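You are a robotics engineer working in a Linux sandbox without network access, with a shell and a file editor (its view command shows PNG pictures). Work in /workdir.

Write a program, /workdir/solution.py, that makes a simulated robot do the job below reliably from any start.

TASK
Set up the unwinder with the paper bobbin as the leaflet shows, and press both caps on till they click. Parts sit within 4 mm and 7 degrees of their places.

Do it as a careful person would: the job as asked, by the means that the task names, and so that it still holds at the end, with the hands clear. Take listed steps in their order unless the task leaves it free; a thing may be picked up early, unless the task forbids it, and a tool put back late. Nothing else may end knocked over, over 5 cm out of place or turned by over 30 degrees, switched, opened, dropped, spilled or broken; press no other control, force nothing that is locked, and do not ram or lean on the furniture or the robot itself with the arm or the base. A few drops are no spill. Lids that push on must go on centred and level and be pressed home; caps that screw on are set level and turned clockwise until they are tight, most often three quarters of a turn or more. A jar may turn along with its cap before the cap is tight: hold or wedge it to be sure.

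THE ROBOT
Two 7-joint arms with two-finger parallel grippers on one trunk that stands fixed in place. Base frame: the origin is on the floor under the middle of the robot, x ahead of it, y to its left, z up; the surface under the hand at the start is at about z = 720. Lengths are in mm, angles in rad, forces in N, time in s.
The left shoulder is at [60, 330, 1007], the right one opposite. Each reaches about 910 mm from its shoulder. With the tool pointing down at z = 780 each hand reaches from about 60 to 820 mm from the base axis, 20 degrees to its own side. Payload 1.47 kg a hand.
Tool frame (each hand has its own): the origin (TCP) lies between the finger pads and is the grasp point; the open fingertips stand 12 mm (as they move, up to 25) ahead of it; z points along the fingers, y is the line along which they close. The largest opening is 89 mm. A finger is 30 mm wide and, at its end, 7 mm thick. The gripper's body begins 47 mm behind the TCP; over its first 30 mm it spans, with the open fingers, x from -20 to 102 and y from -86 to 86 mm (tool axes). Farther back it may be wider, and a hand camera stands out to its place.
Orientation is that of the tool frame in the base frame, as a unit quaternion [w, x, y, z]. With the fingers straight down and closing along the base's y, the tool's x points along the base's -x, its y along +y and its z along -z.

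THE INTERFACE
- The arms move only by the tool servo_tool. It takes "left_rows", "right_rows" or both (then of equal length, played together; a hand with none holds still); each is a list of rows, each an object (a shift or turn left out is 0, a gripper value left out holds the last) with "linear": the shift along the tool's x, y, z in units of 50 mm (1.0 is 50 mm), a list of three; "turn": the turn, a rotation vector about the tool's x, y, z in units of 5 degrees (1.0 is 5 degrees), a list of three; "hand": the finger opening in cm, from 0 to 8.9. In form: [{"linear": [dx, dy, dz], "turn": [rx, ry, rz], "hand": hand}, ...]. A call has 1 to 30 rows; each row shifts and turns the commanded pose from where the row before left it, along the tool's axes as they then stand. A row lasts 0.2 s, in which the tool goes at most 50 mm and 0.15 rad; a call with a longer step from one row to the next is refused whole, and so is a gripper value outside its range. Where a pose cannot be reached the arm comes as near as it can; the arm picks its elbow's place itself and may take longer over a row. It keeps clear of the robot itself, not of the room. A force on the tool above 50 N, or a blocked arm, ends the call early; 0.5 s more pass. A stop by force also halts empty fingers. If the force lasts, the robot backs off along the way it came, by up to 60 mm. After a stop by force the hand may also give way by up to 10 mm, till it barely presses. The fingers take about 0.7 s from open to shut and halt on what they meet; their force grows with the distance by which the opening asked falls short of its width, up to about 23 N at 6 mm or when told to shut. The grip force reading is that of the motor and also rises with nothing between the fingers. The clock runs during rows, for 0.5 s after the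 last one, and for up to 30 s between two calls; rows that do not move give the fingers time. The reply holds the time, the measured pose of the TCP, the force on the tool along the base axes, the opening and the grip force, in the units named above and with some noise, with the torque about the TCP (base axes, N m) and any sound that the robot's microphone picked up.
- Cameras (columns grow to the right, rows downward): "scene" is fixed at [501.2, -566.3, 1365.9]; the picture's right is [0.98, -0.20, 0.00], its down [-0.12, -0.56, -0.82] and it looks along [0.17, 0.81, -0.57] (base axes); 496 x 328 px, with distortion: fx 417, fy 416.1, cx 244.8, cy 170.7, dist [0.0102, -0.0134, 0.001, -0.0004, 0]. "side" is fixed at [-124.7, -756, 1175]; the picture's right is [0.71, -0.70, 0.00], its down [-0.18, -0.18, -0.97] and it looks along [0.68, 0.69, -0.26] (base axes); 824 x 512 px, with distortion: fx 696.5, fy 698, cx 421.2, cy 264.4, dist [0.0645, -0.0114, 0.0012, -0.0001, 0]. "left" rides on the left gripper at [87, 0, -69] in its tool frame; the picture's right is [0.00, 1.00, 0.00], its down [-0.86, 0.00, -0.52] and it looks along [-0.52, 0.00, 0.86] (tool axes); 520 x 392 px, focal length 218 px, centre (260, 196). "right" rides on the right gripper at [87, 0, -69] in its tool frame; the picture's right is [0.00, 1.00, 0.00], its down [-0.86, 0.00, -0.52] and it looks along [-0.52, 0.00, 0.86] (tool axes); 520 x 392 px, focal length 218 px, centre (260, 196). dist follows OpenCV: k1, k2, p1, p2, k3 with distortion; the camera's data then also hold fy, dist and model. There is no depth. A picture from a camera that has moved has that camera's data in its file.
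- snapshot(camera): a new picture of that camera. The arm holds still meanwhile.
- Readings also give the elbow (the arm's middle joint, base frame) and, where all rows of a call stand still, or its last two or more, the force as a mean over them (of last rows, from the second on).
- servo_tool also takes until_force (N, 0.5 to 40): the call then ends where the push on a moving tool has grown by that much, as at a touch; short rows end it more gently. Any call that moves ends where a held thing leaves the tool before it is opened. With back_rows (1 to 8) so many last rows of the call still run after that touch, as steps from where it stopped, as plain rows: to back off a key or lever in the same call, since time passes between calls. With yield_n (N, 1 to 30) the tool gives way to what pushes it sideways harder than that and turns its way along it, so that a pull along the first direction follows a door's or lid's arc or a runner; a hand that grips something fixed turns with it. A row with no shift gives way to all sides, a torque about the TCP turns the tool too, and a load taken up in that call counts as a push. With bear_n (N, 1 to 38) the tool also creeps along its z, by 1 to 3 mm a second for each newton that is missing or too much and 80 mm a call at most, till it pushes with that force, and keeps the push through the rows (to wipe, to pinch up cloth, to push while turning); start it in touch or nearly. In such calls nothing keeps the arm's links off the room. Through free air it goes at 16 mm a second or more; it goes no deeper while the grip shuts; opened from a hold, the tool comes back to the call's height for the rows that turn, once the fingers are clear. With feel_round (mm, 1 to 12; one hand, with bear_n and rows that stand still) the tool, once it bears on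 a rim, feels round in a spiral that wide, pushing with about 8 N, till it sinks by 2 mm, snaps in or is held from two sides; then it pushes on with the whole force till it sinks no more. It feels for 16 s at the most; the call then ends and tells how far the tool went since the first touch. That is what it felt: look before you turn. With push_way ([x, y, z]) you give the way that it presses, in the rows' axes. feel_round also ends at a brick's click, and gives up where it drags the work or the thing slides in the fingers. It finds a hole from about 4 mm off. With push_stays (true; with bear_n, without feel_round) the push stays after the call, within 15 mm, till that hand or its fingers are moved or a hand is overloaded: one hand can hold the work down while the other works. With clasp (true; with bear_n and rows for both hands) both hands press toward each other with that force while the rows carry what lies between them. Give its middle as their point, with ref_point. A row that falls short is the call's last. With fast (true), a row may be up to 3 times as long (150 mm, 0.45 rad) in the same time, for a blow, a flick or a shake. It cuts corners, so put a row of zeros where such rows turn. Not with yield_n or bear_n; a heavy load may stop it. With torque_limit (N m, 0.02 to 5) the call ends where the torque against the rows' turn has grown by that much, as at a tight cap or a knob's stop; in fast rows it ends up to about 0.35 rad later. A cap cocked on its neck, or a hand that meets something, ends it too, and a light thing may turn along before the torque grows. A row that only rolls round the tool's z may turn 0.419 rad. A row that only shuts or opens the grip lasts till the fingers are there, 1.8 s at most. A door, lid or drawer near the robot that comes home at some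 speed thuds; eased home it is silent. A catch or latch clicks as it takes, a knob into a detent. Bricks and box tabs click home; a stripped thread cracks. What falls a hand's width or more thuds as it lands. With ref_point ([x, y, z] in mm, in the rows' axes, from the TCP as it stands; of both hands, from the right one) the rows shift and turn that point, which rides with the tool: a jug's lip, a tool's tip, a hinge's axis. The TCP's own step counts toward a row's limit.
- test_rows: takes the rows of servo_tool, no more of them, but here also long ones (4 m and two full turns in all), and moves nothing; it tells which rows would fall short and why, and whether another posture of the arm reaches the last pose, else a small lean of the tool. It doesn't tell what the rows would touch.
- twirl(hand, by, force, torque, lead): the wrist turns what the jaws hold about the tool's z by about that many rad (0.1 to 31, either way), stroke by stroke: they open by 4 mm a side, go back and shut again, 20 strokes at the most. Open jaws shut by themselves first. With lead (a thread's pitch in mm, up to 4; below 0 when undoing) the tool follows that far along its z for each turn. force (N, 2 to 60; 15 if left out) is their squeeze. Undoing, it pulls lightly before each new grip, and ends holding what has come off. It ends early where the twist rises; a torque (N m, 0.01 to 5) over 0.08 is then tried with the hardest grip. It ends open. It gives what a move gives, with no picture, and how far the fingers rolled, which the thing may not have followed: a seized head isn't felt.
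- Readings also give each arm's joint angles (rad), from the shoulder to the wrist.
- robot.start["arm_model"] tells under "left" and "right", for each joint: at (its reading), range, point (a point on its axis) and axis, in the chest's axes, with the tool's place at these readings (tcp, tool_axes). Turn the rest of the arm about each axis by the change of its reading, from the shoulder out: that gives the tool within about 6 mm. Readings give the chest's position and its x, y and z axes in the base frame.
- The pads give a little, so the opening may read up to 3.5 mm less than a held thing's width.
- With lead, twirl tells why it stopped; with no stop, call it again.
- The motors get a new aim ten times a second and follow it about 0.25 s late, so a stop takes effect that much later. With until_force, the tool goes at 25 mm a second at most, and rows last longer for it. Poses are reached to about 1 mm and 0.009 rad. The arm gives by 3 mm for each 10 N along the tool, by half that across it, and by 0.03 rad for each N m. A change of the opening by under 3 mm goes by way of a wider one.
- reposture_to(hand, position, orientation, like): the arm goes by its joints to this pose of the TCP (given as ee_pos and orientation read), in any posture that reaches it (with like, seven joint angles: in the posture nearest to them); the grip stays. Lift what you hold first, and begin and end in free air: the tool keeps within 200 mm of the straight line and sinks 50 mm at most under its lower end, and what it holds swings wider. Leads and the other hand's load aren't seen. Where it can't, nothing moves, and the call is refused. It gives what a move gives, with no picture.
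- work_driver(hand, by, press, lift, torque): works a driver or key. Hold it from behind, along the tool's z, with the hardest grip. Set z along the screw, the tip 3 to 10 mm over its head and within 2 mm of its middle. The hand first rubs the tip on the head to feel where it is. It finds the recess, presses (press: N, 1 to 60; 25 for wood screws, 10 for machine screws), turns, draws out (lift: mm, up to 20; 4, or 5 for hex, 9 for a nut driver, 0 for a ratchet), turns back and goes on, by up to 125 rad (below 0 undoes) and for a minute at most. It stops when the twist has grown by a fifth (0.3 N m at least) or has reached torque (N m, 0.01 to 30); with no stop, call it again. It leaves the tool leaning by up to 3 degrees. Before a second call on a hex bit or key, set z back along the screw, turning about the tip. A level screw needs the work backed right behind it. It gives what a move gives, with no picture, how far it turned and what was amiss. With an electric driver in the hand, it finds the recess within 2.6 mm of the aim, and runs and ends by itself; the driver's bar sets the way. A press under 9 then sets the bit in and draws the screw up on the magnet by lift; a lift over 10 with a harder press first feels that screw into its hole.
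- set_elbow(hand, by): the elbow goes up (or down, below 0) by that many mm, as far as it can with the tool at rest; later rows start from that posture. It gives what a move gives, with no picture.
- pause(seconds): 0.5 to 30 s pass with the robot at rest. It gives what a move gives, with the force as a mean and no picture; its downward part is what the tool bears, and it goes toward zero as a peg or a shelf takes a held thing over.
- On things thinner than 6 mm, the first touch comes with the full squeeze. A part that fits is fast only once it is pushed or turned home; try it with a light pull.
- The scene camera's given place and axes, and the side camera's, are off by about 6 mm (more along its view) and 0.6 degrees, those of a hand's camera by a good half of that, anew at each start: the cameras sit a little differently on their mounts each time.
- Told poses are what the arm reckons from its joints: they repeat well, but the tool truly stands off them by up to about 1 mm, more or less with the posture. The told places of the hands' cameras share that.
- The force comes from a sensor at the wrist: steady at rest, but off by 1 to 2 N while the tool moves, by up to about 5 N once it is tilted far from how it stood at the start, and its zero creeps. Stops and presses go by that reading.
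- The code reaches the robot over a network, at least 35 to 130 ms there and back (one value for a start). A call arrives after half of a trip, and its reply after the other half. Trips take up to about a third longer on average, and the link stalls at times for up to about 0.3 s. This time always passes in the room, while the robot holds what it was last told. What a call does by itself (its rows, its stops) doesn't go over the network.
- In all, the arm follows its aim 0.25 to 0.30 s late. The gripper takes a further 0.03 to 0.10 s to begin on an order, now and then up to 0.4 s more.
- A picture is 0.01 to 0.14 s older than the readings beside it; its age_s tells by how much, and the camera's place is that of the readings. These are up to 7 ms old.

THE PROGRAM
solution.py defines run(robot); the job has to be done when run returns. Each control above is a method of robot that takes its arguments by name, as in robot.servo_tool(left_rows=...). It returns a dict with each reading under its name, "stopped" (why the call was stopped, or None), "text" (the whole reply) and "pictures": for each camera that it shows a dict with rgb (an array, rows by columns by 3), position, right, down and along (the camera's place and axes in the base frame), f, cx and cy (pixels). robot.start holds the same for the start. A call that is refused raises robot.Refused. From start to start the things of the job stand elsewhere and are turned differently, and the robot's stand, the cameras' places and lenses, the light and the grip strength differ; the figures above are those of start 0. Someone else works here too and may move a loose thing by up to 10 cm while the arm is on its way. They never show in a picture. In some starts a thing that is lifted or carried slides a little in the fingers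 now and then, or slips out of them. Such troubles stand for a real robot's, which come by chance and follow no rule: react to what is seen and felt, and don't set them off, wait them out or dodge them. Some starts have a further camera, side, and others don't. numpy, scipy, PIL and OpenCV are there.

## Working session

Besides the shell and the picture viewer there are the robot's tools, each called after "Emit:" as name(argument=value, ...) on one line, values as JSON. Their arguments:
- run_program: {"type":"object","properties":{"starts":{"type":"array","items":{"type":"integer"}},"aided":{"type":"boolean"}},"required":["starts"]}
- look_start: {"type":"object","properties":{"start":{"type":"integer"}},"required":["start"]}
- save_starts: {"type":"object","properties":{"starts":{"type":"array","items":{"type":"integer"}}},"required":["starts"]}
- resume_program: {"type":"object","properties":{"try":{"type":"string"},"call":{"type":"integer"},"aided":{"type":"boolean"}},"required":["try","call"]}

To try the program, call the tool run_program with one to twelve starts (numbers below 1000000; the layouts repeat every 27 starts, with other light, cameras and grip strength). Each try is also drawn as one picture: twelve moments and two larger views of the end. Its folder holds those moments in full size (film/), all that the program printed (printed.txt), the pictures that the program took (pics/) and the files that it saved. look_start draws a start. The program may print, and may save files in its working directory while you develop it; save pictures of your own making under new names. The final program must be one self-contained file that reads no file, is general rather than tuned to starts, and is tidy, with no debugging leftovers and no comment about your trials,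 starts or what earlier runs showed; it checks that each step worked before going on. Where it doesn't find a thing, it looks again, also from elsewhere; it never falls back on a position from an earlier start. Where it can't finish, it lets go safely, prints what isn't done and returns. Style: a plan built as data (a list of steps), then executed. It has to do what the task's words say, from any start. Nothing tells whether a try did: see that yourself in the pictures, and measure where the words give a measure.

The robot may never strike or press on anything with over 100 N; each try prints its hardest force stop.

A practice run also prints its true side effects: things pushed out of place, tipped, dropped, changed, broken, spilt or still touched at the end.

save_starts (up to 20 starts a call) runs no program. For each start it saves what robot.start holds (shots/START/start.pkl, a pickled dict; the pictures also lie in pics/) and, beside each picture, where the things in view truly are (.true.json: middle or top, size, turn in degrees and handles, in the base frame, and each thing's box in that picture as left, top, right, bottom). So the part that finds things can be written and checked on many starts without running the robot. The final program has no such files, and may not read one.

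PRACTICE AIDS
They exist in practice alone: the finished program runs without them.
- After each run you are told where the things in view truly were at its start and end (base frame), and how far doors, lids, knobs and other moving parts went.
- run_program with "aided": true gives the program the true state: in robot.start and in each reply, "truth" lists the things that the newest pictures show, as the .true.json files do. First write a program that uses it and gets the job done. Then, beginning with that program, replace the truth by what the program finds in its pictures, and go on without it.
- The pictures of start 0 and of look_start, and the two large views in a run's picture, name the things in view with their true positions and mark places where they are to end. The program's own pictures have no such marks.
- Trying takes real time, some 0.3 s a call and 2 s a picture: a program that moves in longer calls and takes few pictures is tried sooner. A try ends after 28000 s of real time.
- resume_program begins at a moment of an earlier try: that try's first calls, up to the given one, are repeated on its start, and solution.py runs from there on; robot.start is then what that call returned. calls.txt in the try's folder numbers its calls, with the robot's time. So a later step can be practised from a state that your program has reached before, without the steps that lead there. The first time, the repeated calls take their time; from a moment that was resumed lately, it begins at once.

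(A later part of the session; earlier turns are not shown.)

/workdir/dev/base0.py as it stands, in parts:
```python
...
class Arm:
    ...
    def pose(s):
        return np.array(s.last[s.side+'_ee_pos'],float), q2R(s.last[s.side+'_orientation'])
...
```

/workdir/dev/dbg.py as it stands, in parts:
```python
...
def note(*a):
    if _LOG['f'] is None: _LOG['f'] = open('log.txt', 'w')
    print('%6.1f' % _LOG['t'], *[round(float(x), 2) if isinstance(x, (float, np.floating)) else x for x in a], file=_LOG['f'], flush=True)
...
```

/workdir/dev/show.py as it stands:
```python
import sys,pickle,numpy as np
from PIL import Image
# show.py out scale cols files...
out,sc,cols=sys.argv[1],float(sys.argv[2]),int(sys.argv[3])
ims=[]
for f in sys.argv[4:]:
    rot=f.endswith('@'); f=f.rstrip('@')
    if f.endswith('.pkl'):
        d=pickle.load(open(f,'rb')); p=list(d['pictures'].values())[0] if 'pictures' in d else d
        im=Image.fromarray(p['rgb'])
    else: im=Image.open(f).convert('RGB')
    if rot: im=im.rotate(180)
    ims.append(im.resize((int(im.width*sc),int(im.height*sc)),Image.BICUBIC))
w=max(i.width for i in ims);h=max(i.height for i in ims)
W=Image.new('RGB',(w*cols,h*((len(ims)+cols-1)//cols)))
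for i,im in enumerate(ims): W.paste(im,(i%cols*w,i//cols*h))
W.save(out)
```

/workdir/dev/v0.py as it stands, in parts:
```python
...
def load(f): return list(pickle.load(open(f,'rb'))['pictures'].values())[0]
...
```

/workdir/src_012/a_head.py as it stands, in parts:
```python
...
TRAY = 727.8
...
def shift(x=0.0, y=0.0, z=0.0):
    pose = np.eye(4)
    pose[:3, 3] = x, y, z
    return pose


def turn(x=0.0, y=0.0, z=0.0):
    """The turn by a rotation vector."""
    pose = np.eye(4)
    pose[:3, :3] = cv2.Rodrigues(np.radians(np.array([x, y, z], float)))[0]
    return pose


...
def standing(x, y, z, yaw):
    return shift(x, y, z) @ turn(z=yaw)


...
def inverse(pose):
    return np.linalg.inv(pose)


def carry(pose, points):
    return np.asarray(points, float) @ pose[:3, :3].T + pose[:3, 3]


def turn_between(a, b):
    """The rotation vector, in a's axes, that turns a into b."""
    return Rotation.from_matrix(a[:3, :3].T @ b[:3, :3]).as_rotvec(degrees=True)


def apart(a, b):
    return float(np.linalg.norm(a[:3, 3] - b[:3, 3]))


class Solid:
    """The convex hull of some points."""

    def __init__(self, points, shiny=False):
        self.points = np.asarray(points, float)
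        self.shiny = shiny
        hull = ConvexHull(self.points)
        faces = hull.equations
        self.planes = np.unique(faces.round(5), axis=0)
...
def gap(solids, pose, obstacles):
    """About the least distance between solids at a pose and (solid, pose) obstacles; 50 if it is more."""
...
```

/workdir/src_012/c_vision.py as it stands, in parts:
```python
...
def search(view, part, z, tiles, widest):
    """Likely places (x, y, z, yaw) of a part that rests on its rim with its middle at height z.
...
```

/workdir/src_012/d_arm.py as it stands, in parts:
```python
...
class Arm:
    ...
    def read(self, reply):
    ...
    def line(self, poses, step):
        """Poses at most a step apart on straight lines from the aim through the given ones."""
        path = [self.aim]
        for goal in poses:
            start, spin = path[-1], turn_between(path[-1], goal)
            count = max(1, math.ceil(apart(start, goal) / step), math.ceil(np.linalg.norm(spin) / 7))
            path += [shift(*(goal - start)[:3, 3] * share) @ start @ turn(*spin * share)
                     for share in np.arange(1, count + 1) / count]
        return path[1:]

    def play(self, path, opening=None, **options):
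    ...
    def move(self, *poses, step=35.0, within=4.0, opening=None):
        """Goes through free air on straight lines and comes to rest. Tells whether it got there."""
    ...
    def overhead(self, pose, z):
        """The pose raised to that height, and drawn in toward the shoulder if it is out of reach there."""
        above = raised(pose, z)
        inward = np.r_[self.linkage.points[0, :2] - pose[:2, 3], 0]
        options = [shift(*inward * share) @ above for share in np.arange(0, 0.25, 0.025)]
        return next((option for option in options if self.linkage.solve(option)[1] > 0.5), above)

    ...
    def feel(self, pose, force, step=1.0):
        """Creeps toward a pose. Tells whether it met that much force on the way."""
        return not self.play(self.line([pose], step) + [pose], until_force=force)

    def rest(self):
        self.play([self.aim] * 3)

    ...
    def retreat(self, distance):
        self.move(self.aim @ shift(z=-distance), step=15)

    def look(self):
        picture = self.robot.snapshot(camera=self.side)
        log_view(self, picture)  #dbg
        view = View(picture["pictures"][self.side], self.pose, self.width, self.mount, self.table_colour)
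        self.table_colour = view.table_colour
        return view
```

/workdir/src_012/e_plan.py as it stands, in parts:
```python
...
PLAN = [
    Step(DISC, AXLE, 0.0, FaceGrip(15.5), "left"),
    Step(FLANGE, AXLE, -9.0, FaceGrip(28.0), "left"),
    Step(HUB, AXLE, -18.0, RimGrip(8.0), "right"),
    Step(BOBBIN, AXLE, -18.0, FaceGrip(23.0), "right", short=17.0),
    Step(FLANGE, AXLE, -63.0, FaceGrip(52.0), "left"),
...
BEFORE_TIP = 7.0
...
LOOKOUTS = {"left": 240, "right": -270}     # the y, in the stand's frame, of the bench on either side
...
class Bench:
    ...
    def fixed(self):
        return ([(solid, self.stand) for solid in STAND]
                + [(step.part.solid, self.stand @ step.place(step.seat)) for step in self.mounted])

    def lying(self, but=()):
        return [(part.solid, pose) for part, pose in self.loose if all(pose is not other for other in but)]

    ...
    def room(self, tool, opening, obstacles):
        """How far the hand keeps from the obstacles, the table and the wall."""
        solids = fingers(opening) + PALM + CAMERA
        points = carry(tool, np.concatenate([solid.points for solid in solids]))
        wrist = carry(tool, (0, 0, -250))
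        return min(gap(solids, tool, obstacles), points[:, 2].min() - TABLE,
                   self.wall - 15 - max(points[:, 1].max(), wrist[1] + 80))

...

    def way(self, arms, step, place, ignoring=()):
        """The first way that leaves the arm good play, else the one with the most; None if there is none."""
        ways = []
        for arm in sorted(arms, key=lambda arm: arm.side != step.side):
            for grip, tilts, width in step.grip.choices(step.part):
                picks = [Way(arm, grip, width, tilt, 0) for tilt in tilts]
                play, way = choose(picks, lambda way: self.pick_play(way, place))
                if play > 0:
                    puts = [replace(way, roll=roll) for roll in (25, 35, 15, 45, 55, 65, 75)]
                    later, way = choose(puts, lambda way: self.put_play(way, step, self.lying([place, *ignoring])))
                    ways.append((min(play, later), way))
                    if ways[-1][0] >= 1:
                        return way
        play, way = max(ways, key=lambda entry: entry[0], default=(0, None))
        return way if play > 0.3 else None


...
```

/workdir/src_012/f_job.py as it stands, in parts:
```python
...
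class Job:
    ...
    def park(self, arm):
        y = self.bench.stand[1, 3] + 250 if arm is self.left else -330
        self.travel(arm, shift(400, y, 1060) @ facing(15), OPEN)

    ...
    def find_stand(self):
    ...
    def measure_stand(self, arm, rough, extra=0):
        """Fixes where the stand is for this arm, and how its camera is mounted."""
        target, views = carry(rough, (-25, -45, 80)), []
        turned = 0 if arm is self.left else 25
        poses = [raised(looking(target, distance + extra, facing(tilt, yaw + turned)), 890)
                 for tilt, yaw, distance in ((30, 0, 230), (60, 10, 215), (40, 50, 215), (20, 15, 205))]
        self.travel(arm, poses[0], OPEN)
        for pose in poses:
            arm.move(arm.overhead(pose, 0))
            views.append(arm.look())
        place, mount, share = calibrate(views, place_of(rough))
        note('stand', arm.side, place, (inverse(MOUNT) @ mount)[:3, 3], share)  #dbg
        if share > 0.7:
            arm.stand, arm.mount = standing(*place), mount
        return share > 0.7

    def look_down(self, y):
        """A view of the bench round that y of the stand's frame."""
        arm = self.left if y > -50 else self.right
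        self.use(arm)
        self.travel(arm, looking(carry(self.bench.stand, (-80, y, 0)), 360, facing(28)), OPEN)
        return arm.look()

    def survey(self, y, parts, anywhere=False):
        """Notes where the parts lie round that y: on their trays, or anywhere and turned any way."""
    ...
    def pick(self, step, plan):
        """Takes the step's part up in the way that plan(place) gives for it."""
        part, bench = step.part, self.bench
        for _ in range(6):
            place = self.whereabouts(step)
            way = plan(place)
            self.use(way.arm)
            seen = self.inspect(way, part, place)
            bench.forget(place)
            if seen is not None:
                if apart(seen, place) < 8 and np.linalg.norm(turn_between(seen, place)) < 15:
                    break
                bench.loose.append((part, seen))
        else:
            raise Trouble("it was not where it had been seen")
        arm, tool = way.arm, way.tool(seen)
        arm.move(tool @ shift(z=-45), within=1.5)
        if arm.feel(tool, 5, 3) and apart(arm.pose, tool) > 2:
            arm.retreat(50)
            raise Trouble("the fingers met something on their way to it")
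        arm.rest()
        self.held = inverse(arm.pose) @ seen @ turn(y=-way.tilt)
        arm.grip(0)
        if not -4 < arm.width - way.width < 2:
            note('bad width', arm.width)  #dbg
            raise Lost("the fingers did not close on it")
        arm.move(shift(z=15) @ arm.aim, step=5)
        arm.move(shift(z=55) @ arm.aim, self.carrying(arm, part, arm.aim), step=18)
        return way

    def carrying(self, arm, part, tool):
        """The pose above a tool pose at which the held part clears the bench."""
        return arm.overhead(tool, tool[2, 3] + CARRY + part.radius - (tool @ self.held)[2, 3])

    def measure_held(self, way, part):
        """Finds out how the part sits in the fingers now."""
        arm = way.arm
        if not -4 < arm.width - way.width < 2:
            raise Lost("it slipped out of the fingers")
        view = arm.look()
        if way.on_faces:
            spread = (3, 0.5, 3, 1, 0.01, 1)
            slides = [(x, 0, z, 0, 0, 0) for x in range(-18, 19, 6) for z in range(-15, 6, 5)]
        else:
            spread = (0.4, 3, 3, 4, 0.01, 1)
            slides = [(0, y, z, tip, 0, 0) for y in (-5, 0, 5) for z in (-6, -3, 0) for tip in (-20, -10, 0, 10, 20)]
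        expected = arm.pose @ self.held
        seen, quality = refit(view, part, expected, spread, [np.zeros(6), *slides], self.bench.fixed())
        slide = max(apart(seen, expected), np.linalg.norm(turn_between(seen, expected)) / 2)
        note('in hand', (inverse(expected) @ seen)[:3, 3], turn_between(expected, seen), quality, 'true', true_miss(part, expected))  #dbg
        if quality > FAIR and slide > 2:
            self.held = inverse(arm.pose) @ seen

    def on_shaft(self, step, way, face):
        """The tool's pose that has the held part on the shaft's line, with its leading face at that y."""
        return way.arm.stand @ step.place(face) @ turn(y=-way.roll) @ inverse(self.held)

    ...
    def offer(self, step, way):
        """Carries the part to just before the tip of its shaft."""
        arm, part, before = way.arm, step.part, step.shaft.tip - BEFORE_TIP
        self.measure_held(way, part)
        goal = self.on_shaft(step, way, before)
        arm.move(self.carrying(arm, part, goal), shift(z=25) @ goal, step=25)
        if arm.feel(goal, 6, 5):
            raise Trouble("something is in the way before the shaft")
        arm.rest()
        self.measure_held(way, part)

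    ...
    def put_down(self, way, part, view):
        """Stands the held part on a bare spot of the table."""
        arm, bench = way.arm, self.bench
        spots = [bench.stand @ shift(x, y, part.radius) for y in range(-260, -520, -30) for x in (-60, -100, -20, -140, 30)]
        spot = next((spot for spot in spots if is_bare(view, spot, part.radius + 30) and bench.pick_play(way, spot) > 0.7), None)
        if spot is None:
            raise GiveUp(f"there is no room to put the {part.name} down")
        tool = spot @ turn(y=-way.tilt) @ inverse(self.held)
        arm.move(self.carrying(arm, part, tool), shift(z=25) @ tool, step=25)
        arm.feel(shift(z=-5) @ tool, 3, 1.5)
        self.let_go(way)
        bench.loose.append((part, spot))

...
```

```bash
cd /workdir && cat runs/012_start23/log.txt | sed 's/array//g' | grep -v '   view' | awk '$1<82' | cut -c1-150
```

```text
   0.0    . l [ 439.2  304.3 1038. ] F [0. 0. 0.] w 88.8 j [ 1.4 -0.8 -1.   2.1 -0.6  1.5 -2.5]  
   0.0    . r [ 557.9  -31.5 1018.8] F [0. 0. 0.] w 88.8 j [ 0.1  0.4  0.6  1.4 -0.3  1.4 -2.4]  
   3.5    . r [ 399.7 -329.8 1060.4] F [-0.2  1.  -0.1] w 88.8 j [-0.  -0.7  0.   2.5  0.   1.1 -0. ]  
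   4.8    . r [ 399.8 -330.3 1060.2] F [-0.1  0.4 -0.1] w 88.8 j [-0.  -0.7  0.   2.5  0.   1.1 -0. ]  
   8.9    . l [ 549.9  199.8 1060.2] F [-0.9  0.3 -0.4] w 88.8 j [ 0.2 -0.2  0.1  2.2 -0.2  0.7  0.4]  
  10.1    . l [ 549.8  199.9 1060.3] F [-1.1  0.5 -0.6] w 88.8 j [ 0.2 -0.2  0.1  2.2 -0.2  0.7  0.4]  
  11.8    . l [648.3 162.4 979.4] F [-0.8  0.2 -1.1] w 88.8 j [ 0.4  0.2 -0.1  2.  -0.3  0.5  0.5]  
  13.2    . l [648.2 161.6 926.2] F [-0.9  0.5 -0.4] w 88.8 j [ 0.4  0.2 -0.1  2.1 -0.4  0.4  0.6]  
  14.4    . l [648.3 161.6 926.4] F [-0.7  0.4 -0.3] w 88.8 j [ 0.4  0.2 -0.1  2.1 -0.4  0.4  0.6]  
  16.6    . l [598.9 146.2 890. ] F [-0.9  0.5 -1.1] w 88.8 j [ 1.   0.2 -0.6  2.2 -2.   0.5  2.5]  
  19.2    . l [649.  119.2 902.8] F [ 0.1  0.2 -1.4] w 88.8 j [ 0.8  0.5 -0.4  1.7 -0.6  0.9  1.8]  
  21.6    . l [666.9 157.1 905.9] F [-0.3 -0.2 -0.5] w 88.8 j [ 0.4  0.4 -0.1  1.8 -0.3  0.7  0.8]  
  21.6 stand left [705.7 206.8 719.9  -0. ] [-2.1  2.7 -4.1] 0.94
  21.6 wall 484.0
  24.0    . l [666.3 156.5 979.8] F [-0.8 -0.1 -0.1] w 88.8 j [ 0.4  0.3 -0.1  1.7 -0.2  0.9  0.7]  
  26.8    . l [ 400.9  456.6 1060.1] F [-0.5  0.1 -0.4] w 88.8 j [-0.3 -0.6 -0.1  2.4  0.1  1.1 -0.4]  
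  28.8    . l [ 399.6  457.  1060.2] F [-0.7  0.1 -0.4] w 88.8 j [-0.3 -0.6 -0.1  2.4  0.1  1.1 -0.4]  
  31.2    . r [647.8 147.5 980.2] F [-0.1  0.6 -0.7] w 88.8 j [ 0.8  0.7 -0.1  1.2 -0.1  0.7  0.4]  
  32.6    . r [648.3 146.3 925.4] F [ 0.1  0.8 -0.3] w 88.8 j [ 0.8  0.7 -0.1  1.3 -0.2  0.6  0.4]  
  33.9    . r [648.3 146.4 925.6] F [ 0.1  0.6 -0.3] w 88.8 j [ 0.8  0.7 -0.1  1.3 -0.2  0.6  0.4]  
  36.1    . r [609.6 111.7 890.7] F [-0.4  1.2 -0.7] w 88.8 j [ 1.1  0.7 -0.5  2.  -0.2 -0.5  0.5]  
  38.7    . r [666.5 108.9 902.4] F [-0.3  0.6 -0.5] w 88.8 j [-0.2  1.2  1.2  1.4 -0.8  0.7 -0.4]  
  41.2    . r [666.2 149.8 905.5] F [ 0.1  0.5 -0.6] w 88.8 j [ 0.3  1.1  0.8  0.9 -0.8  1.1  0.3]  
  41.2 stand right [706.  207.4 721.   -0.1] [-0.8 -0.7 -5.9] 0.63
  43.6    . r [650.9 137.7 979.7] F [ 0.3  0.2 -0.3] w 88.8 j [ 0.3  1.   0.9  0.9 -0.8  1.2  0.2]  
  45.5    . r [649.  147.  980.5] F [ 0.   0.9 -0.2] w 88.8 j [ 0.8  0.7 -0.1  1.2 -0.1  0.7  0.4]  
  46.7    . r [649.2 146.7 955.5] F [ 0.   1.1 -0.5] w 88.8 j [ 0.8  0.7 -0.1  1.3 -0.1  0.7  0.4]  
  48.0    . r [649.1 146.7 955.7] F [ 0.1  1.1 -0.4] w 88.8 j [ 0.8  0.7 -0.1  1.3 -0.1  0.7  0.4]  
  50.3    . r [597.5 103.8 904.5] F [ 0.   1.3 -0.5] w 88.8 j [ 1.1  0.6 -0.5  2.  -0.2 -0.5  0.5]  
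  53.0    . r [665.4 104.5 932.5] F [-0.3  0.5 -0.5] w 88.8 j [-0.2  1.2  1.3  1.4 -0.8  0.7 -0.5]  
  55.4    . r [671.7 153.8 935.3] F [ 0.   0.4 -0.4] w 88.8 j [ 0.4  1.1  0.8  0.7 -0.8  1.2  0.2]  
  55.4 stand right [705.6 207.  720.9  -0. ] [-0.6 -0.9 -5.9] 0.65
  55.4 refused it found no way there; nothing moved
  59.0    . l [ 517.2  139.4 1060.2] F [-0.8  0.1 -0.4] w 88.8 j [-0.2 -0.3  0.6  2.2 -0.   0.8  0.4]  
  59.0 not arrived [-32.8  89.4   0.2] [-0.  3.  0.]
  59.9    . l [ 517.   139.9 1060. ] F [-0.7  0.1 -0.6] w 88.8 j [-0.2 -0.3  0.6  2.2 -0.   0.8  0.4]  
  59.9 not arrived [-33.   89.9   0. ] [-0.  3.  0.]
  61.1    . l [ 517.1  139.9 1060. ] F [-0.8  0.2 -0.4] w 88.8 j [-0.2 -0.3  0.6  2.2 -0.   0.8  0.4]  
  61.1 not arrived [-32.9  89.9   0. ] [-0.  3.  0.]
  61.9    . l [ 517.1  139.9 1060. ] F [-0.9  0.  -0.4] w 88.8 j [-0.2 -0.3  0.6  2.2 -0.   0.8  0.4]  
  61.9 not arrived [-32.9  89.9   0. ] [-0.  3.  0.]
  61.9 refused it found no way there; nothing moved
  63.3    . l [ 517.1  139.9 1060. ] F [-0.8  0.2 -0.1] w 88.8 j [-0.2 -0.3  0.6  2.2 -0.   0.8  0.4]  
  63.3 not arrived [-55.3 -12.6  80. ] [-0.  5.  0.]
  64.1    . l [ 517.1  139.9 1060. ] F [-1.   0.2 -0.3] w 88.8 j [-0.2 -0.3  0.6  2.2 -0.   0.8  0.4]  
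  64.1 not arrived [-55.3 -12.6  80. ] [-0.  5.  0.]
  65.5    . l [ 511.9  140.1 1006.1] F [-1.   0.3 -0.9] w 88.8 j [-0.2 -0.3  0.6  2.3 -0.   0.7  0.5]  
  65.5 not arrived [-60.5 -12.4  80.3] [-0.   4.9  0. ]
  66.3    . l [ 514.4  140.5 1002.7] F [-0.8  0.5 -0.4] w 88.8 j [-0.2 -0.3  0.6  2.3 -0.   0.6  0.5]  
  66.3 not arrived [-58.  -12.   76.9] [-0.   4.9  0. ]
  67.2    . l [ 514.3  140.5 1002.9] F [-0.9 -0.1 -0.5] w 88.8 j [-0.2 -0.3  0.6  2.3 -0.   0.6  0.5]  
  67.2 not arrived [-58.1 -12.   77.1] [-0.   4.9  0. ]
  68.0    . l [ 514.4  140.5 1002.9] F [-0.7  0.  -0.4] w 88.8 j [-0.2 -0.3  0.6  2.3 -0.   0.6  0.5]  
  68.0 not arrived [-58.  -12.   77.1] [-0.   4.9  0. ]
  70.4    . l [524.  137.3 889.4] F [-0.8  0.5 -1.4] w 88.8 j [-1.1 -1.   1.6  2.7 -0.3 -0.3  1.5]  
  73.0    . l [573.9 110.3 902.9] F [-0.2 -0.3 -1.5] w 88.8 j [-1.5 -0.7  2.   2.  -0.1  0.8  1.5]  
  74.3    . l [574.6 112.6 904.4] F [-17.5  -7.5  -0.9] w 88.8 j [-1.5 -0.6  1.9  2.1 -0.1  0.6  1.4]  
  74.3 not arrived [-16.  -35.2  -1.2] [-11.1 -17.   20.1]
  75.2    . l [574.7 112.6 904. ] F [-17.4  -7.7  -0.8] w 88.8 j [-1.5 -0.6  1.9  2.1 -0.1  0.6  1.4]  
  75.2 not arrived [-15.9 -35.2  -1.6] [-11.  -17.3  20. ]
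  75.2 stand left [644.9 195.9 719.8  10.4] [-2.   3.  -4.2] 0.19
  76.6    . l [574.7 112.6 903.9] F [-17.7  -7.4  -1. ] w 88.8 j [-1.5 -0.6  1.9  2.1 -0.1  0.6  1.4]  
  76.6 not arrived [  0.    0.  -76.1] [0. 0. 0.]
  77.4    . l [574.7 112.6 903.9] F [-17.5  -7.3  -0.9] w 88.8 j [-1.5 -0.6  1.9  2.1 -0.1  0.6  1.4]  
  77.4 not arrived [  0.    0.  -76.1] [0. 0. 0.]
  80.9    . l [ 550.5  299.6 1060.2] F [-1.1 -0.3 -0.6] w 88.8 j [ 0.  -0.3  0.   2.3 -0.   0.7  0.1]  
```

```bash
cd /workdir && python3 - <<'E'
import re
def sub(f,a,b,n=1):
    s=open(f).read(); assert a in s,(f,a); open(f,'w').write(s.replace(a,b,n))
sub('src/a_head.py','''class Solid:''','''def between(start, goal, step):
    """Poses at most a step and 7 degrees apart on the straight line after start, up to goal."""
    spin = turn_between(start, goal)
    count = max(1, math.ceil(apart(start, goal) / step), math.ceil(np.linalg.norm(spin) / 7))
    return [shift(*(goal - start)[:3, 3] * share) @ start @ turn(*spin * share)
            for share in np.arange(1, count + 1) / count]


class Solid:''')
sub('src/d_arm.py','''        path = [self.aim]
        for goal in poses:
            start, spin = path[-1], turn_between(path[-1], goal)
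            count = max(1, math.ceil(apart(start, goal) / step), math.ceil(np.linalg.norm(spin) / 7))
            path += [shift(*(goal - start)[:3, 3] * share) @ start @ turn(*spin * share)
                     for share in np.arange(1, count + 1) / count]
        return path[1:]
''','''        return [pose for start, goal in zip([self.aim, *poses], poses) for pose in between(start, goal, step)]
''')
sub('src/e_plan.py','''    def way(self, arms''','''    def route(self, arm, part, held, start, goal):
        """The corners of the lowest way between two tool poses on which the hand and its part keep clear."""
        obstacles = self.fixed() + self.lying()

        def clear(tool):
            margin = min(15, 3 + min(apart(tool, start), apart(tool, goal)) / 4)
            return min(gap([part.solid], tool @ held, obstacles), self.room(tool, arm.width, obstacles)) > margin

        for underside in np.arange(TRAY + 45, TRAY + 200, 12):
            corners = [arm.overhead(tool, tool[2, 3] + underside - carry(tool @ held, part.solid.points)[:, 2].min())
                       for tool in (start, goal)]
            if all(clear(tool) for tool in between(*corners, 20)):
                break
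        return corners

    def way(self, arms''')
sub('src/f_job.py','''        arm.move(shift(z=55) @ arm.aim, self.carrying(arm, part, arm.aim), step=18)
''','''        arm.move(shift(z=30) @ arm.aim, step=10)
''')
sub('src/f_job.py','''        arm.move(self.carrying(arm, part, goal), shift(z=25) @ goal, step=25)
        if arm.feel(goal, 6, 5):''','''        self.bring(arm, part, goal, 15)
        if arm.feel(goal, 6, 5):''')
sub('src/f_job.py','''        arm.move(self.carrying(arm, part, tool), shift(z=25) @ tool, step=25)
''','''        self.bring(arm, part, tool, 15)
''')
s=open('src/f_job.py').read()
a=s.index('    def carrying('); b=s.index('    def measure_held')
s=s[:a]+'''    def bring(self, arm, part, goal, short):
        """Carries the held part toward a tool pose, and stops that far above it if it comes from above."""
        up, over = self.bench.route(arm, part, self.held, arm.aim, goal)
        note('route', part.name, up[2, 3] - arm.aim[2, 3], over[2, 3] - goal[2, 3])  #dbg
        arm.move(up, over, shift(z=min(short, over[2, 3] - goal[2, 3])) @ goal, step=25)

'''+s[b:]
s=s.replace("        if share > 0.7:\n            arm.stand, arm.mount = standing(*place), mount\n        return share > 0.7","        if share > 0.5:\n            arm.stand, arm.mount = standing(*place), mount\n        return share > 0.5")
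open('src/f_job.py','w').write(s)
E
cat > dev/drop.py <<'E'


# ---- drop experiment
import random
def run(robot):
    job = Job(robot)
    rng = random.Random(int(abs(job.left.pose[0, 3] * 1000)))
    job.find_stand()
    for side in ("right", "left"):
        job.survey(LOOKOUTS[side], [step.part for step in PLAN if step.side == side])
    for k in (0, 1, 3, 2, 6, 5, 7):
        step = PLAN[k]
        try:
            if not any(p is step.part for p, _ in job.bench.loose): continue
            way = job.pick(step, lambda place: job.bench.way(job.arms, step, place, [p for _, p in job.bench.loose]))
            arm = way.arm
            goal = job.on_shaft(step, way, step.shaft.tip - BEFORE_TIP)
            up, over = job.bench.route(arm, step.part, job.held, arm.aim, goal)
            path = arm.line([up, over, goal], 25)
            n = rng.randrange(len(path))
            poses = [arm.aim] + path[:n + 3]
            rows = [{"linear": ((inverse(a) @ b)[:3, 3] / 50).tolist(), "turn": (turn_between(a, b) / 5).tolist()} for a, b in zip(poses, poses[1:])][:30]
            rows[min(n, 29)]['hand'] = (way.width + 14) / 10
            note('DROP', step.part.name, n, len(path), (poses[min(n + 1, len(poses) - 1)] @ job.held)[:3, 3], 'lift', up[2, 3] - arm.aim[2, 3])
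            arm.read(robot.servo_tool(**{f"{arm.side}_rows": rows})); arm.aim = arm.pose
        except (Trouble, AttributeError) as t:
            note('TROUBLE', t)
        job.held = None
        job.busy.rest()
        job.busy.retreat(40)
        job.busy.look()
    for y in (-270, -30, 240):
        job.look_down(y)
    job.park(job.busy)
E
cat > build.py <<'E'
import glob,sys
final='final' in sys.argv
parts=[open(f).read() for f in sorted(glob.glob('/workdir/src/*.py'))]
if not final: parts.insert(1,'\n'+open('/workdir/dev/dbg.py').read())
for a in sys.argv[1:]:
    if a.endswith('.py'): parts.append(open(a).read())
    if '=' in a: parts.append('\n'+a+'\n')
s=''.join(parts)
if final: s=''.join(l for l in s.splitlines(True) if not l.rstrip().endswith('#dbg'))
compile(s,'solution.py','exec'); open('/workdir/solution.py','w').write(s); print(len(s.splitlines()),'lines')
E
python3 build.py dev/drop.py
```

```text
1303 lines
```

Emit:
run_program(starts=[1,4,6,9,10,12,15,18], aided=true)

```text
start 1: the program ran to its end; ended at 260 s after 167 calls; force stops 0; side effects: unw tip on the floor; picture: runs/013_start1/film.png
truly, at the start (base frame, mm): brake disc middle [709.0, 361.0, 752.0], turned -172.0 degrees; side flange middle [798.0, 409.0, 787.0], turned -172.0 degrees; wooden hub middle [637.0, -138.0, 746.0], turned -111.0 degrees; paper bobbin middle [767.0, -128.0, 777.0], turned -111.0 degrees; side flange middle [808.0, 340.0, 787.0], turned -172.0 degrees; guide roller middle [654.0, 354.0, 740.0], turned -172.0 degrees; axle cap middle [702.0, -212.0, 742.0], turned 88.0 degrees; pin cap middle [637.0, -219.0, 738.0], turned -40.0 degrees; bobbin cradle middle [716.0, -164.0, 730.0], turned -83.0 degrees
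truly, at the end (base frame, mm): brake disc middle [888.0, 172.0, 724.0], turned -178.0 degrees; side flange middle [798.0, 409.0, 787.0], turned -110.0 degrees; wooden hub middle [642.0, 86.0, 738.0], turned -29.0 degrees; paper bobbin middle [609.0, -13.0, 770.0], turned 47.0 degrees; side flange middle [837.0, 0.0, 724.0], turned 108.0 degrees; guide roller middle [534.0, 397.0, 732.0], turned 124.0 degrees; axle cap middle [714.0, 68.0, 729.0], turned -97.0 degrees; pin cap middle [877.0, -453.0, 8.0], turned -113.0 degrees; orange packet middle [655.0, -450.0, 728.0], turned -6.0 degrees
truly, parts that move: brown mailer left inner wall turns from 90 (shut) to 0 (open) degrees: 0 at the start, 0 to 0 on the way, 0 at the end; brown mailer left wall top turns from 90 (shut) to 0 (open) degrees: 0 at the start, 0 to 0 on the way, 0 at the end; brown mailer left outer wall turns from 90 (shut) to 0 (open) degrees: -0 at the start, -0 to -0 on the way, -0 at the end; brown mailer left back ear turns from 90 (shut) to 0 (open) degrees: 0 at the start, 0 to 0 on the way, 0 at the end; brown mailer left lid wing turns from 90 (shut) to 0 (open) degrees: 0 at the start, 0 to 0 on the way, 0 at the end; brown mailer left front ear turns from 90 (shut) to 0 (open) degrees: -0 at the start, -0 to -0 on the way, -0 at the end

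start 4: the program ran to its end; ended at 258 s after 167 calls; force stops 0; side effects: unw roller on the floor; unw brake on the floor; picture: runs/013_start4/film.png
truly, at the start (base frame, mm): brake disc middle [632.0, 397.0, 752.0], turned -180.0 degrees; side flange middle [727.0, 433.0, 787.0], turned -180.0 degrees; wooden hub middle [685.0, 38.0, 746.0], turned -107.0 degrees; paper bobbin middle [813.0, 60.0, 777.0], turned -107.0 degrees; side flange middle [727.0, 363.0, 787.0], turned -180.0 degrees; guide roller middle [577.0, 397.0, 740.0], turned -180.0 degrees; axle cap middle [755.0, -30.0, 742.0], turned 93.0 degrees; pin cap middle [692.0, -42.0, 738.0], turned -35.0 degrees
truly, at the end (base frame, mm): brake disc middle [330.0, 661.0, 4.0], turned -150.0 degrees; side flange middle [727.0, 433.0, 787.0], turned -118.0 degrees; wooden hub middle [711.0, 202.0, 746.0], turned -30.0 degrees; paper bobbin middle [814.0, 51.0, 777.0], turned -125.0 degrees; side flange middle [715.0, 250.0, 787.0], turned 89.0 degrees; guide roller middle [365.0, 68.0, 31.0], turned 40.0 degrees; axle cap middle [756.0, -37.0, 743.0], turned -168.0 degrees; pin cap middle [661.0, 169.0, 731.0], turned -72.0 degrees; orange packet middle [655.0, -400.0, 728.0], turned -6.0 degrees; flange rack middle [677.0, 398.0, 739.0], turned -90.0 degrees
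truly, parts that move: brown mailer left inner wall turns from 90 (shut) to 0 (open) degrees: 0 at the start, 0 to 0 on the way, 0 at the end

start 6: the program ran to its end; ended at 259 s after 168 calls; force stops 0; side effects: unw brake on the floor; picture: runs/013_start6/film.png
truly, at the start (base frame, mm): brake disc middle [661.0, 222.0, 752.0], turned -170.0 degrees; side flange middle [749.0, 273.0, 787.0], turned -170.0 degrees; wooden hub middle [624.0, -204.0, 746.0], turned -119.0 degrees; paper bobbin middle [754.0, -211.0, 777.0], turned -119.0 degrees; side flange middle [761.0, 204.0, 787.0], turned -170.0 degrees; guide roller middle [607.0, 213.0, 740.0], turned -170.0 degrees; axle cap middle [678.0, -286.0, 742.0], turned 80.0 degrees; pin cap middle [613.0, -284.0, 738.0], turned -48.0 degrees; bobbin cradle middle [698.0, -240.0, 730.0], turned -91.0 degrees
truly, at the end (base frame, mm): brake disc middle [-3004.0, 436.0, 24.0], turned 170.0 degrees; side flange middle [749.0, 273.0, 787.0], turned -108.0 degrees; wooden hub middle [745.0, -67.0, 738.0], turned -84.0 degrees; paper bobbin middle [738.0, -131.0, 770.0], turned 96.0 degrees; side flange middle [703.0, -32.0, 779.0], turned 88.0 degrees; guide roller middle [656.0, -96.0, 732.0], turned 155.0 degrees; axle cap middle [668.0, -50.0, 729.0], turned -170.0 degrees; pin cap middle [628.0, -205.0, 739.0], turned 179.0 degrees

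start 9: the program ran to its end; ended at 265 s after 168 calls; force stops 0; side effects: unw roller on the floor; picture: runs/013_start9/film.png
truly, at the start (base frame, mm): brake disc middle [659.0, 229.0, 752.0], turned -156.0 degrees; side flange middle [732.0, 299.0, 787.0], turned -156.0 degrees; wooden hub middle [610.0, -226.0, 746.0], turned -120.0 degrees; paper bobbin middle [740.0, -235.0, 777.0], turned -120.0 degrees; side flange middle [760.0, 235.0, 787.0], turned -156.0 degrees; guide roller middle [608.0, 207.0, 740.0], turned -156.0 degrees; axle cap middle [662.0, -308.0, 742.0], turned 79.0 degrees; pin cap middle [598.0, -305.0, 738.0], turned -49.0 degrees; flange rack middle [700.0, 247.0, 739.0], turned -66.0 degrees; brown mailer left front ear middle [566.0, -747.0, 721.0], turned to -0.0 degrees (shut 90.0, open 0.0)
truly, at the end (base frame, mm): brake disc middle [691.0, -14.0, 724.0], turned 8.0 degrees; side flange middle [732.0, 299.0, 788.0], turned 24.0 degrees; wooden hub middle [766.0, -92.0, 738.0], turned 132.0 degrees; paper bobbin middle [776.0, -165.0, 752.0], turned -134.0 degrees; side flange middle [757.0, 234.0, 788.0], turned 24.0 degrees; guide roller middle [356.0, 376.0, 12.0], turned -16.0 degrees; axle cap middle [711.0, 20.0, 733.0], turned 121.0 degrees; pin cap middle [604.0, -252.0, 739.0], turned -175.0 degrees; bobbin cradle middle [685.0, -263.0, 730.0], turned -92.0 degrees
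truly, parts that move: brown mailer left front ear turns from 90 (shut) to 0 (open) degrees: -0 at the start, -0 to -0 on the way, -0 at the end

start 10: the program ran to its end; ended at 269 s after 174 calls; force stops 0; side effects: unw brake on the floor; picture: runs/013_start10/film.png
truly, at the start (base frame, mm): brake disc middle [635.0, 272.0, 752.0], turned 165.0 degrees; side flange middle [736.0, 282.0, 787.0], turned 165.0 degrees; wooden hub middle [610.0, -80.0, 746.0], turned -140.0 degrees; paper bobbin middle [730.0, -132.0, 777.0], turned -140.0 degrees; side flange middle [717.0, 214.0, 787.0], turned 165.0 degrees; guide roller middle [582.0, 287.0, 740.0], turned 165.0 degrees; axle cap middle [632.0, -176.0, 742.0], turned 60.0 degrees; pin cap middle [572.0, -151.0, 738.0], turned -68.0 degrees; bobbin cradle middle [667.0, -140.0, 730.0], turned -111.0 degrees; flange rack middle [678.0, 261.0, 739.0], turned -105.0 degrees
truly, at the end (base frame, mm): brake disc middle [-2153.0, -1519.0, 24.0], turned 29.0 degrees; side flange middle [736.0, 282.0, 787.0], turned -139.0 degrees; wooden hub middle [790.0, -44.0, 738.0], turned 13.0 degrees; paper bobbin middle [856.0, -58.0, 769.0], turned -174.0 degrees; side flange middle [710.0, -33.0, 779.0], turned 98.0 degrees; guide roller middle [581.0, 235.0, 741.0], turned 75.0 degrees; axle cap middle [640.0, -119.0, 743.0], turned 4.0 degrees; pin cap middle [572.0, -152.0, 738.0], turned 157.0 degrees; flange rack middle [678.0, 261.0, 739.0], turned -105.0 degrees

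start 12: the program ran to its end; ended at 264 s after 168 calls; force stops 0; side effects: unw hub on the floor; picture: runs/013_start12/film.png
truly, at the start (base frame, mm): brake disc middle [693.0, 317.0, 752.0], turned 146.0 degrees; side flange middle [791.0, 292.0, 787.0], turned 146.0 degrees; wooden hub middle [619.0, -176.0, 746.0], turned -126.0 degrees; paper bobbin middle [747.0, -199.0, 777.0], turned -126.0 degrees; side flange middle [751.0, 235.0, 787.0], turned 146.0 degrees; guide roller middle [647.0, 348.0, 740.0], turned 146.0 degrees; axle cap middle [662.0, -264.0, 742.0], turned 73.0 degrees; pin cap middle [598.0, -254.0, 738.0], turned -55.0 degrees; bobbin cradle middle [688.0, -221.0, 730.0], turned -98.0 degrees
truly, at the end (base frame, mm): brake disc middle [706.0, 175.0, 744.0], turned 156.0 degrees; side flange middle [791.0, 292.0, 788.0], turned -48.0 degrees; wooden hub middle [130.0, -618.0, 18.0], turned -18.0 degrees; paper bobbin middle [726.0, -34.0, 772.0], turned -107.0 degrees; side flange middle [702.0, -124.0, 735.0], turned 75.0 degrees; guide roller middle [649.0, 310.0, 741.0], turned 149.0 degrees; axle cap middle [653.0, 19.0, 735.0], turned 55.0 degrees; pin cap middle [641.0, -78.0, 731.0], turned -134.0 degrees

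start 15: the program ran to its end; ended at 264 s after 165 calls; force stops 0; side effects: unw roller on the floor; picture: runs/013_start15/film.png
truly, at the start (base frame, mm): brake disc middle [622.0, 373.0, 752.0], turned 180.0 degrees; side flange middle [717.0, 408.0, 787.0], turned 180.0 degrees; wooden hub middle [590.0, -213.0, 746.0], turned -97.0 degrees; paper bobbin middle [713.0, -170.0, 777.0], turned -97.0 degrees; side flange middle [717.0, 338.0, 787.0], turned 180.0 degrees; guide roller middle [567.0, 374.0, 740.0], turned 180.0 degrees; axle cap middle [671.0, -269.0, 742.0], turned 103.0 degrees; pin cap middle [610.0, -291.0, 738.0], turned -26.0 degrees; brown mailer left front ear middle [566.0, -697.0, 721.0], turned to -0.0 degrees (shut 90.0, open 0.0)
truly, at the end (base frame, mm): brake disc middle [675.0, 210.0, 724.0], turned -92.0 degrees; side flange middle [717.0, 408.0, 787.0], turned -116.0 degrees; wooden hub middle [699.0, 108.0, 746.0], turned 102.0 degrees; paper bobbin middle [753.0, -83.0, 770.0], turned -177.0 degrees; side flange middle [817.0, 54.0, 724.0], turned -22.0 degrees; guide roller middle [110.0, 172.0, 12.0], turned -136.0 degrees; axle cap middle [646.0, -213.0, 743.0], turned 20.0 degrees; pin cap middle [661.0, -48.0, 731.0], turned -138.0 degrees; flange rack middle [667.0, 373.0, 739.0], turned -90.0 degrees; bobbin cradle middle [673.0, -218.0, 730.0], turned -68.0 degrees
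truly, parts that move: brown mailer left front ear turns from 90 (shut) to 0 (open) degrees: -0 at the start, -0 to -0 on the way, -0 at the end; brown mailer left inner wall turns from 90 (shut) to 0 (open) degrees: 0 at the start, 0 to 0 on the way, 0 at the end; brown mailer left wall top turns from 90 (shut) to 0 (open) degrees: 0 at the start, 0 to 0 on the way, 0 at the end; brown mailer left outer wall turns from 90 (shut) to 0 (open) degrees: -0 at the start, -0 to -0 on the way, -0 at the end; brown mailer left back ear turns from 90 (shut) to 0 (open) degrees: 0 at the start, 0 to 0 on the way, 0 at the end

start 18: the program ran to its end; ended at 220 s after 149 calls; force stops 0; side effects: none; picture: runs/013_start18/film.png
truly, at the start (base frame, mm): brake disc middle [627.0, 246.0, 752.0], turned -175.0 degrees; side flange middle [719.0, 290.0, 787.0], turned -175.0 degrees; wooden hub middle [611.0, -190.0, 746.0], turned -113.0 degrees; paper bobbin middle [741.0, -183.0, 777.0], turned -113.0 degrees; side flange middle [725.0, 220.0, 787.0], turned -175.0 degrees; guide roller middle [573.0, 241.0, 740.0], turned -175.0 degrees; axle cap middle [673.0, -265.0, 742.0], turned 87.0 degrees; pin cap middle [608.0, -270.0, 738.0], turned -42.0 degrees; bobbin cradle middle [689.0, -218.0, 730.0], turned -85.0 degrees; flange rack middle [672.0, 250.0, 739.0], turned -85.0 degrees
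truly, at the end (base frame, mm): brake disc middle [623.0, 218.0, 739.0], turned 89.0 degrees; side flange middle [719.0, 290.0, 788.0], turned 6.0 degrees; wooden hub middle [817.0, -1.0, 738.0], turned -179.0 degrees; paper bobbin middle [796.0, -122.0, 753.0], turned -163.0 degrees; side flange middle [723.0, 220.0, 787.0], turned 174.0 degrees; guide roller middle [573.0, 241.0, 740.0], turned 159.0 degrees; axle cap middle [630.0, -134.0, 734.0], turned 31.0 degrees; pin cap middle [637.0, -30.0, 728.0], turned -79.0 degrees; flange rack middle [672.0, 251.0, 739.0], turned -85.0 degrees
truly, parts that move: brown mailer left inner wall turns from 90 (shut) to 0 (open) degrees: 0 at the start, 0 to 0 on the way, 0 at the end; brown mailer left wall top turns from 90 (shut) to 0 (open) degrees: 0 at the start, 0 to 0 on the way, 0 at the end; brown mailer left outer wall turns from 90 (shut) to 0 (open) degrees: -0 at the start, -0 to -0 on the way, -0 at the end; brown mailer left back ear turns from 90 (shut) to 0 (open) degrees: 0 at the start, 0 to 0 on the way, 0 at the end; brown mailer left front ear turns from 90 (shut) to 0 (open) degrees: -0 at the start, -0 to -0 on the way, -0 at the end
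```

```bash
cd /workdir && cat > dev/drops.py <<'E'
import glob,pickle,re,sys,numpy as np,json
np.set_printoptions(precision=0,suppress=True)
rows=[]
for d in sorted(glob.glob('/workdir/runs/%s*'%sys.argv[1])):
    L=open(d+'/log.txt').read().splitlines()
    sy=float([l for l in L if 'stand left' in l][0].split('[')[1].split()[1])
    for i,l in enumerate(L):
        if 'DROP' in l:
            name=' '.join(l.split()[2:4]); n,N=l.split()[4:6]; p=np.array(list(map(float,re.search(r'\[(.*?)\]',l).group(1).split())))
            best=None
            for f in sorted(glob.glob(d+'/v*.pkl'))[-3:]:
                t=pickle.load(open(f,'rb'))['truth']; t=t['things'] if isinstance(t,dict) else t
                c=[x for x in t if x['name']==name]
                if name=='side flange': c=sorted(c,key=lambda x:x['centre'][1])
                if c and (best is None or c[0]['centre'][1]<best['centre'][1]): best=c[0]
            o=np.array([705,sy,720])
            rows.append((name,d[-2:],f'{n}/{N}',p-o,l.split()[-1],(np.array(best['centre'])-o,best['tilt']) if best else None))
for r in sorted(rows,key=lambda r:r[0]): print(*r)
E
python3 dev/drops.py 013 | sed 's/array//'
```

```text
axle cap t1 11/13 [   0. -100.  106.] 0.0 (([  9., -87.,   9.]), 0)
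axle cap 10 4/9 [ -31. -156.   89.] 4.13 (([ -65., -174.,   23.]), 90)
axle cap 12 6/11 [ -14. -174.   93.] 0.36 (([-52., -37.,  15.]), 90)
axle cap 18 12/13 [  -0. -101.  105.] 0.14 (([ -75., -240.,   14.]), 90)
axle cap t4 1/9 [  44. -217.   73.] 0.36 (([  51., -243.,   23.]), 90)
axle cap t6 11/12 [   1. -100.  106.] 0.15 (([ -37., -105.,    9.]), 180)
axle cap t9 12/13 [   0. -100.  105.] 0.0 (([  6., -36.,  13.]), 163)
brake disc t1 13/19 [  0. -46. 173.] 95.96 (([183.,  17.,   4.]), 0)
brake disc 10 13/20 [-16. -24. 173.] 96.11 (([-2858., -1574.,  -696.]), 90)
brake disc 12 9/22 [ -7. 117. 173.] 96.35 (([  1., 119.,  24.]), 90)
brake disc 15 12/22 [-33.  49. 173.] 96.45 (([-30., 103.,   4.]), 0)
brake disc t4 13/19 [-12. -48. 173.] 96.48 (([-375.,  455., -716.]), 0)
brake disc t6 10/18 [-16.  -1. 173.] 96.58 (([-3709.,   381.,  -696.]), 90)
brake disc t9 17/18 [  0. -96. 105.] 95.89 (([-14., -70.,   4.]), 0)
guide roller t1 10/20 [-77.   2. 136.] 72.2 (([-171.,  242.,   12.]), 90)
guide roller 10 4/21 [-119.  184.  125.] 60.14 (([-124.,  180.,   21.]), 95)
guide roller 12 4/23 [-62. 242. 137.] 72.44 (([-56., 254.,  21.]), 92)
guide roller 15 14/22 [-104.  -24.  125.] 60.13 (([-595.,   65., -708.]), 90)
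guide roller t4 17/19 [ -92. -121.   83.] 60.17 (([-340., -138., -689.]), 0)
guide roller t6 15/18 [ -93. -120.  104.] 60.19 (([ -49., -151.,   12.]), 90)
guide roller t9 7/17 [-95.  28. 136.] 72.51 (([-349.,  320., -708.]), 90)
paper bobbin t1 6/10 [  16. -156.  105.] 0.48 (([ -96., -168.,   50.]), 90)
paper bobbin 10 5/6 [   0. -113.  105.] 0.22 (([ 151., -113.,   49.]), 90)
paper bobbin 12 6/8 [   0. -114.  106.] 0.14 (([ 21., -90.,  52.]), 52)
paper bobbin 15 4/9 [   4. -184.  105.] 0.29 (([  48., -190.,   50.]), 90)
paper bobbin 18 1/10 [  31. -268.  103.] 0.0 (([  91., -228.,   33.]), 13)
paper bobbin t4 0/7 [ 109. -147.  103.] 0.25 (([ 109., -155.,   57.]), 90)
paper bobbin t6 4/9 [  22. -178.  105.] 0.0 (([  33., -186.,   50.]), 90)
paper bobbin t9 0/10 [  36. -292.  103.] 0.28 (([  71., -221.,   32.]), 12)
pin cap t1 1/14 [ -70. -350.   63.] 0.37 (([ 172., -608., -712.]), 180)
pin cap 10 0/7 [-133. -208.   63.] 0.15 (([-133., -207.,   18.]), 90)
pin cap 12 10/11 [-92. -98.  62.] 0.0 (([ -64., -134.,   11.]), 90)
pin cap 15 4/14 [ -94. -298.   63.] 0.67 (([ -44., -155.,   11.]), 90)
pin cap 18 12/14 [-93. -98.  63.] 0.25 (([ -68., -136.,    8.]), 180)
pin cap t4 4/9 [ -58. -162.   63.] 0.32 (([-44., -37.,  11.]), 90)
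pin cap t6 4/12 [ -92. -241.   63.] 0.48 (([ -77., -260.,   19.]), 90)
pin cap t9 3/13 [-103. -289.   63.] 0.63 (([-101., -308.,   19.]), 90)
side flange t1 14/21 [  8. -73. 209.] 96.53 (([ 132., -155.,    4.]), 180)
side flange 10 18/20 [  0. -96. 126.] 96.33 (([  5., -88.,  59.]), 91)
side flange 12 15/21 [  0. -96. 209.] 96.22 (([  -3., -180.,   15.]), 169)
side flange 15 13/23 [  4.  -3. 209.] 96.48 (([112., -53.,   4.]), 0)
side flange 18 0/18 [ 20. 114. 136.] 96.34 (([ 18., 114.,  67.]), 90)
side flange t4 8/20 [ 12.  42. 209.] 96.22 (([10., 44., 67.]), 95)
side flange t6 15/19 [ -0. -96. 167.] 96.51 (([ -2., -87.,  59.]), 92)
side flange t9 1/20 [ 55. 179. 161.] 96.21 (([ 52., 178.,  68.]), 90)
wooden hub t1 5/10 [ -25. -181.   92.] 0.06 (([-63., -69.,  18.]), 90)
wooden hub 10 6/7 [   0. -114.  105.] 0.12 (([ 85., -99.,  18.]), 90)
wooden hub 12 3/8 [ -43. -173.   88.] 0.0 (([-575., -674., -702.]), 90)
wooden hub 15 11/12 [   1. -115.  106.] 0.0 (([-6.,  1., 26.]), 90)
wooden hub 18 10/11 [  -0. -115.  105.] 0.08 (([ 112., -108.,   18.]), 90)
wooden hub t4 4/8 [  -5. -132.   93.] 0.02 (([ 6., -4., 26.]), 90)
wooden hub t6 8/9 [   1. -113.  106.] 0.46 (([  40., -122.,   18.]), 90)
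wooden hub t9 6/10 [ -24. -156.   96.] 0.0 (([  61., -148.,   18.]), 90)
```

```bash
cd /workdir && python3 dev/show.py m1.png 1.0 3 $(for s in 1 12 9 18; do ls runs/013_start$s/pics/*.png | tail -3; done)
```

```text
(no output)
```

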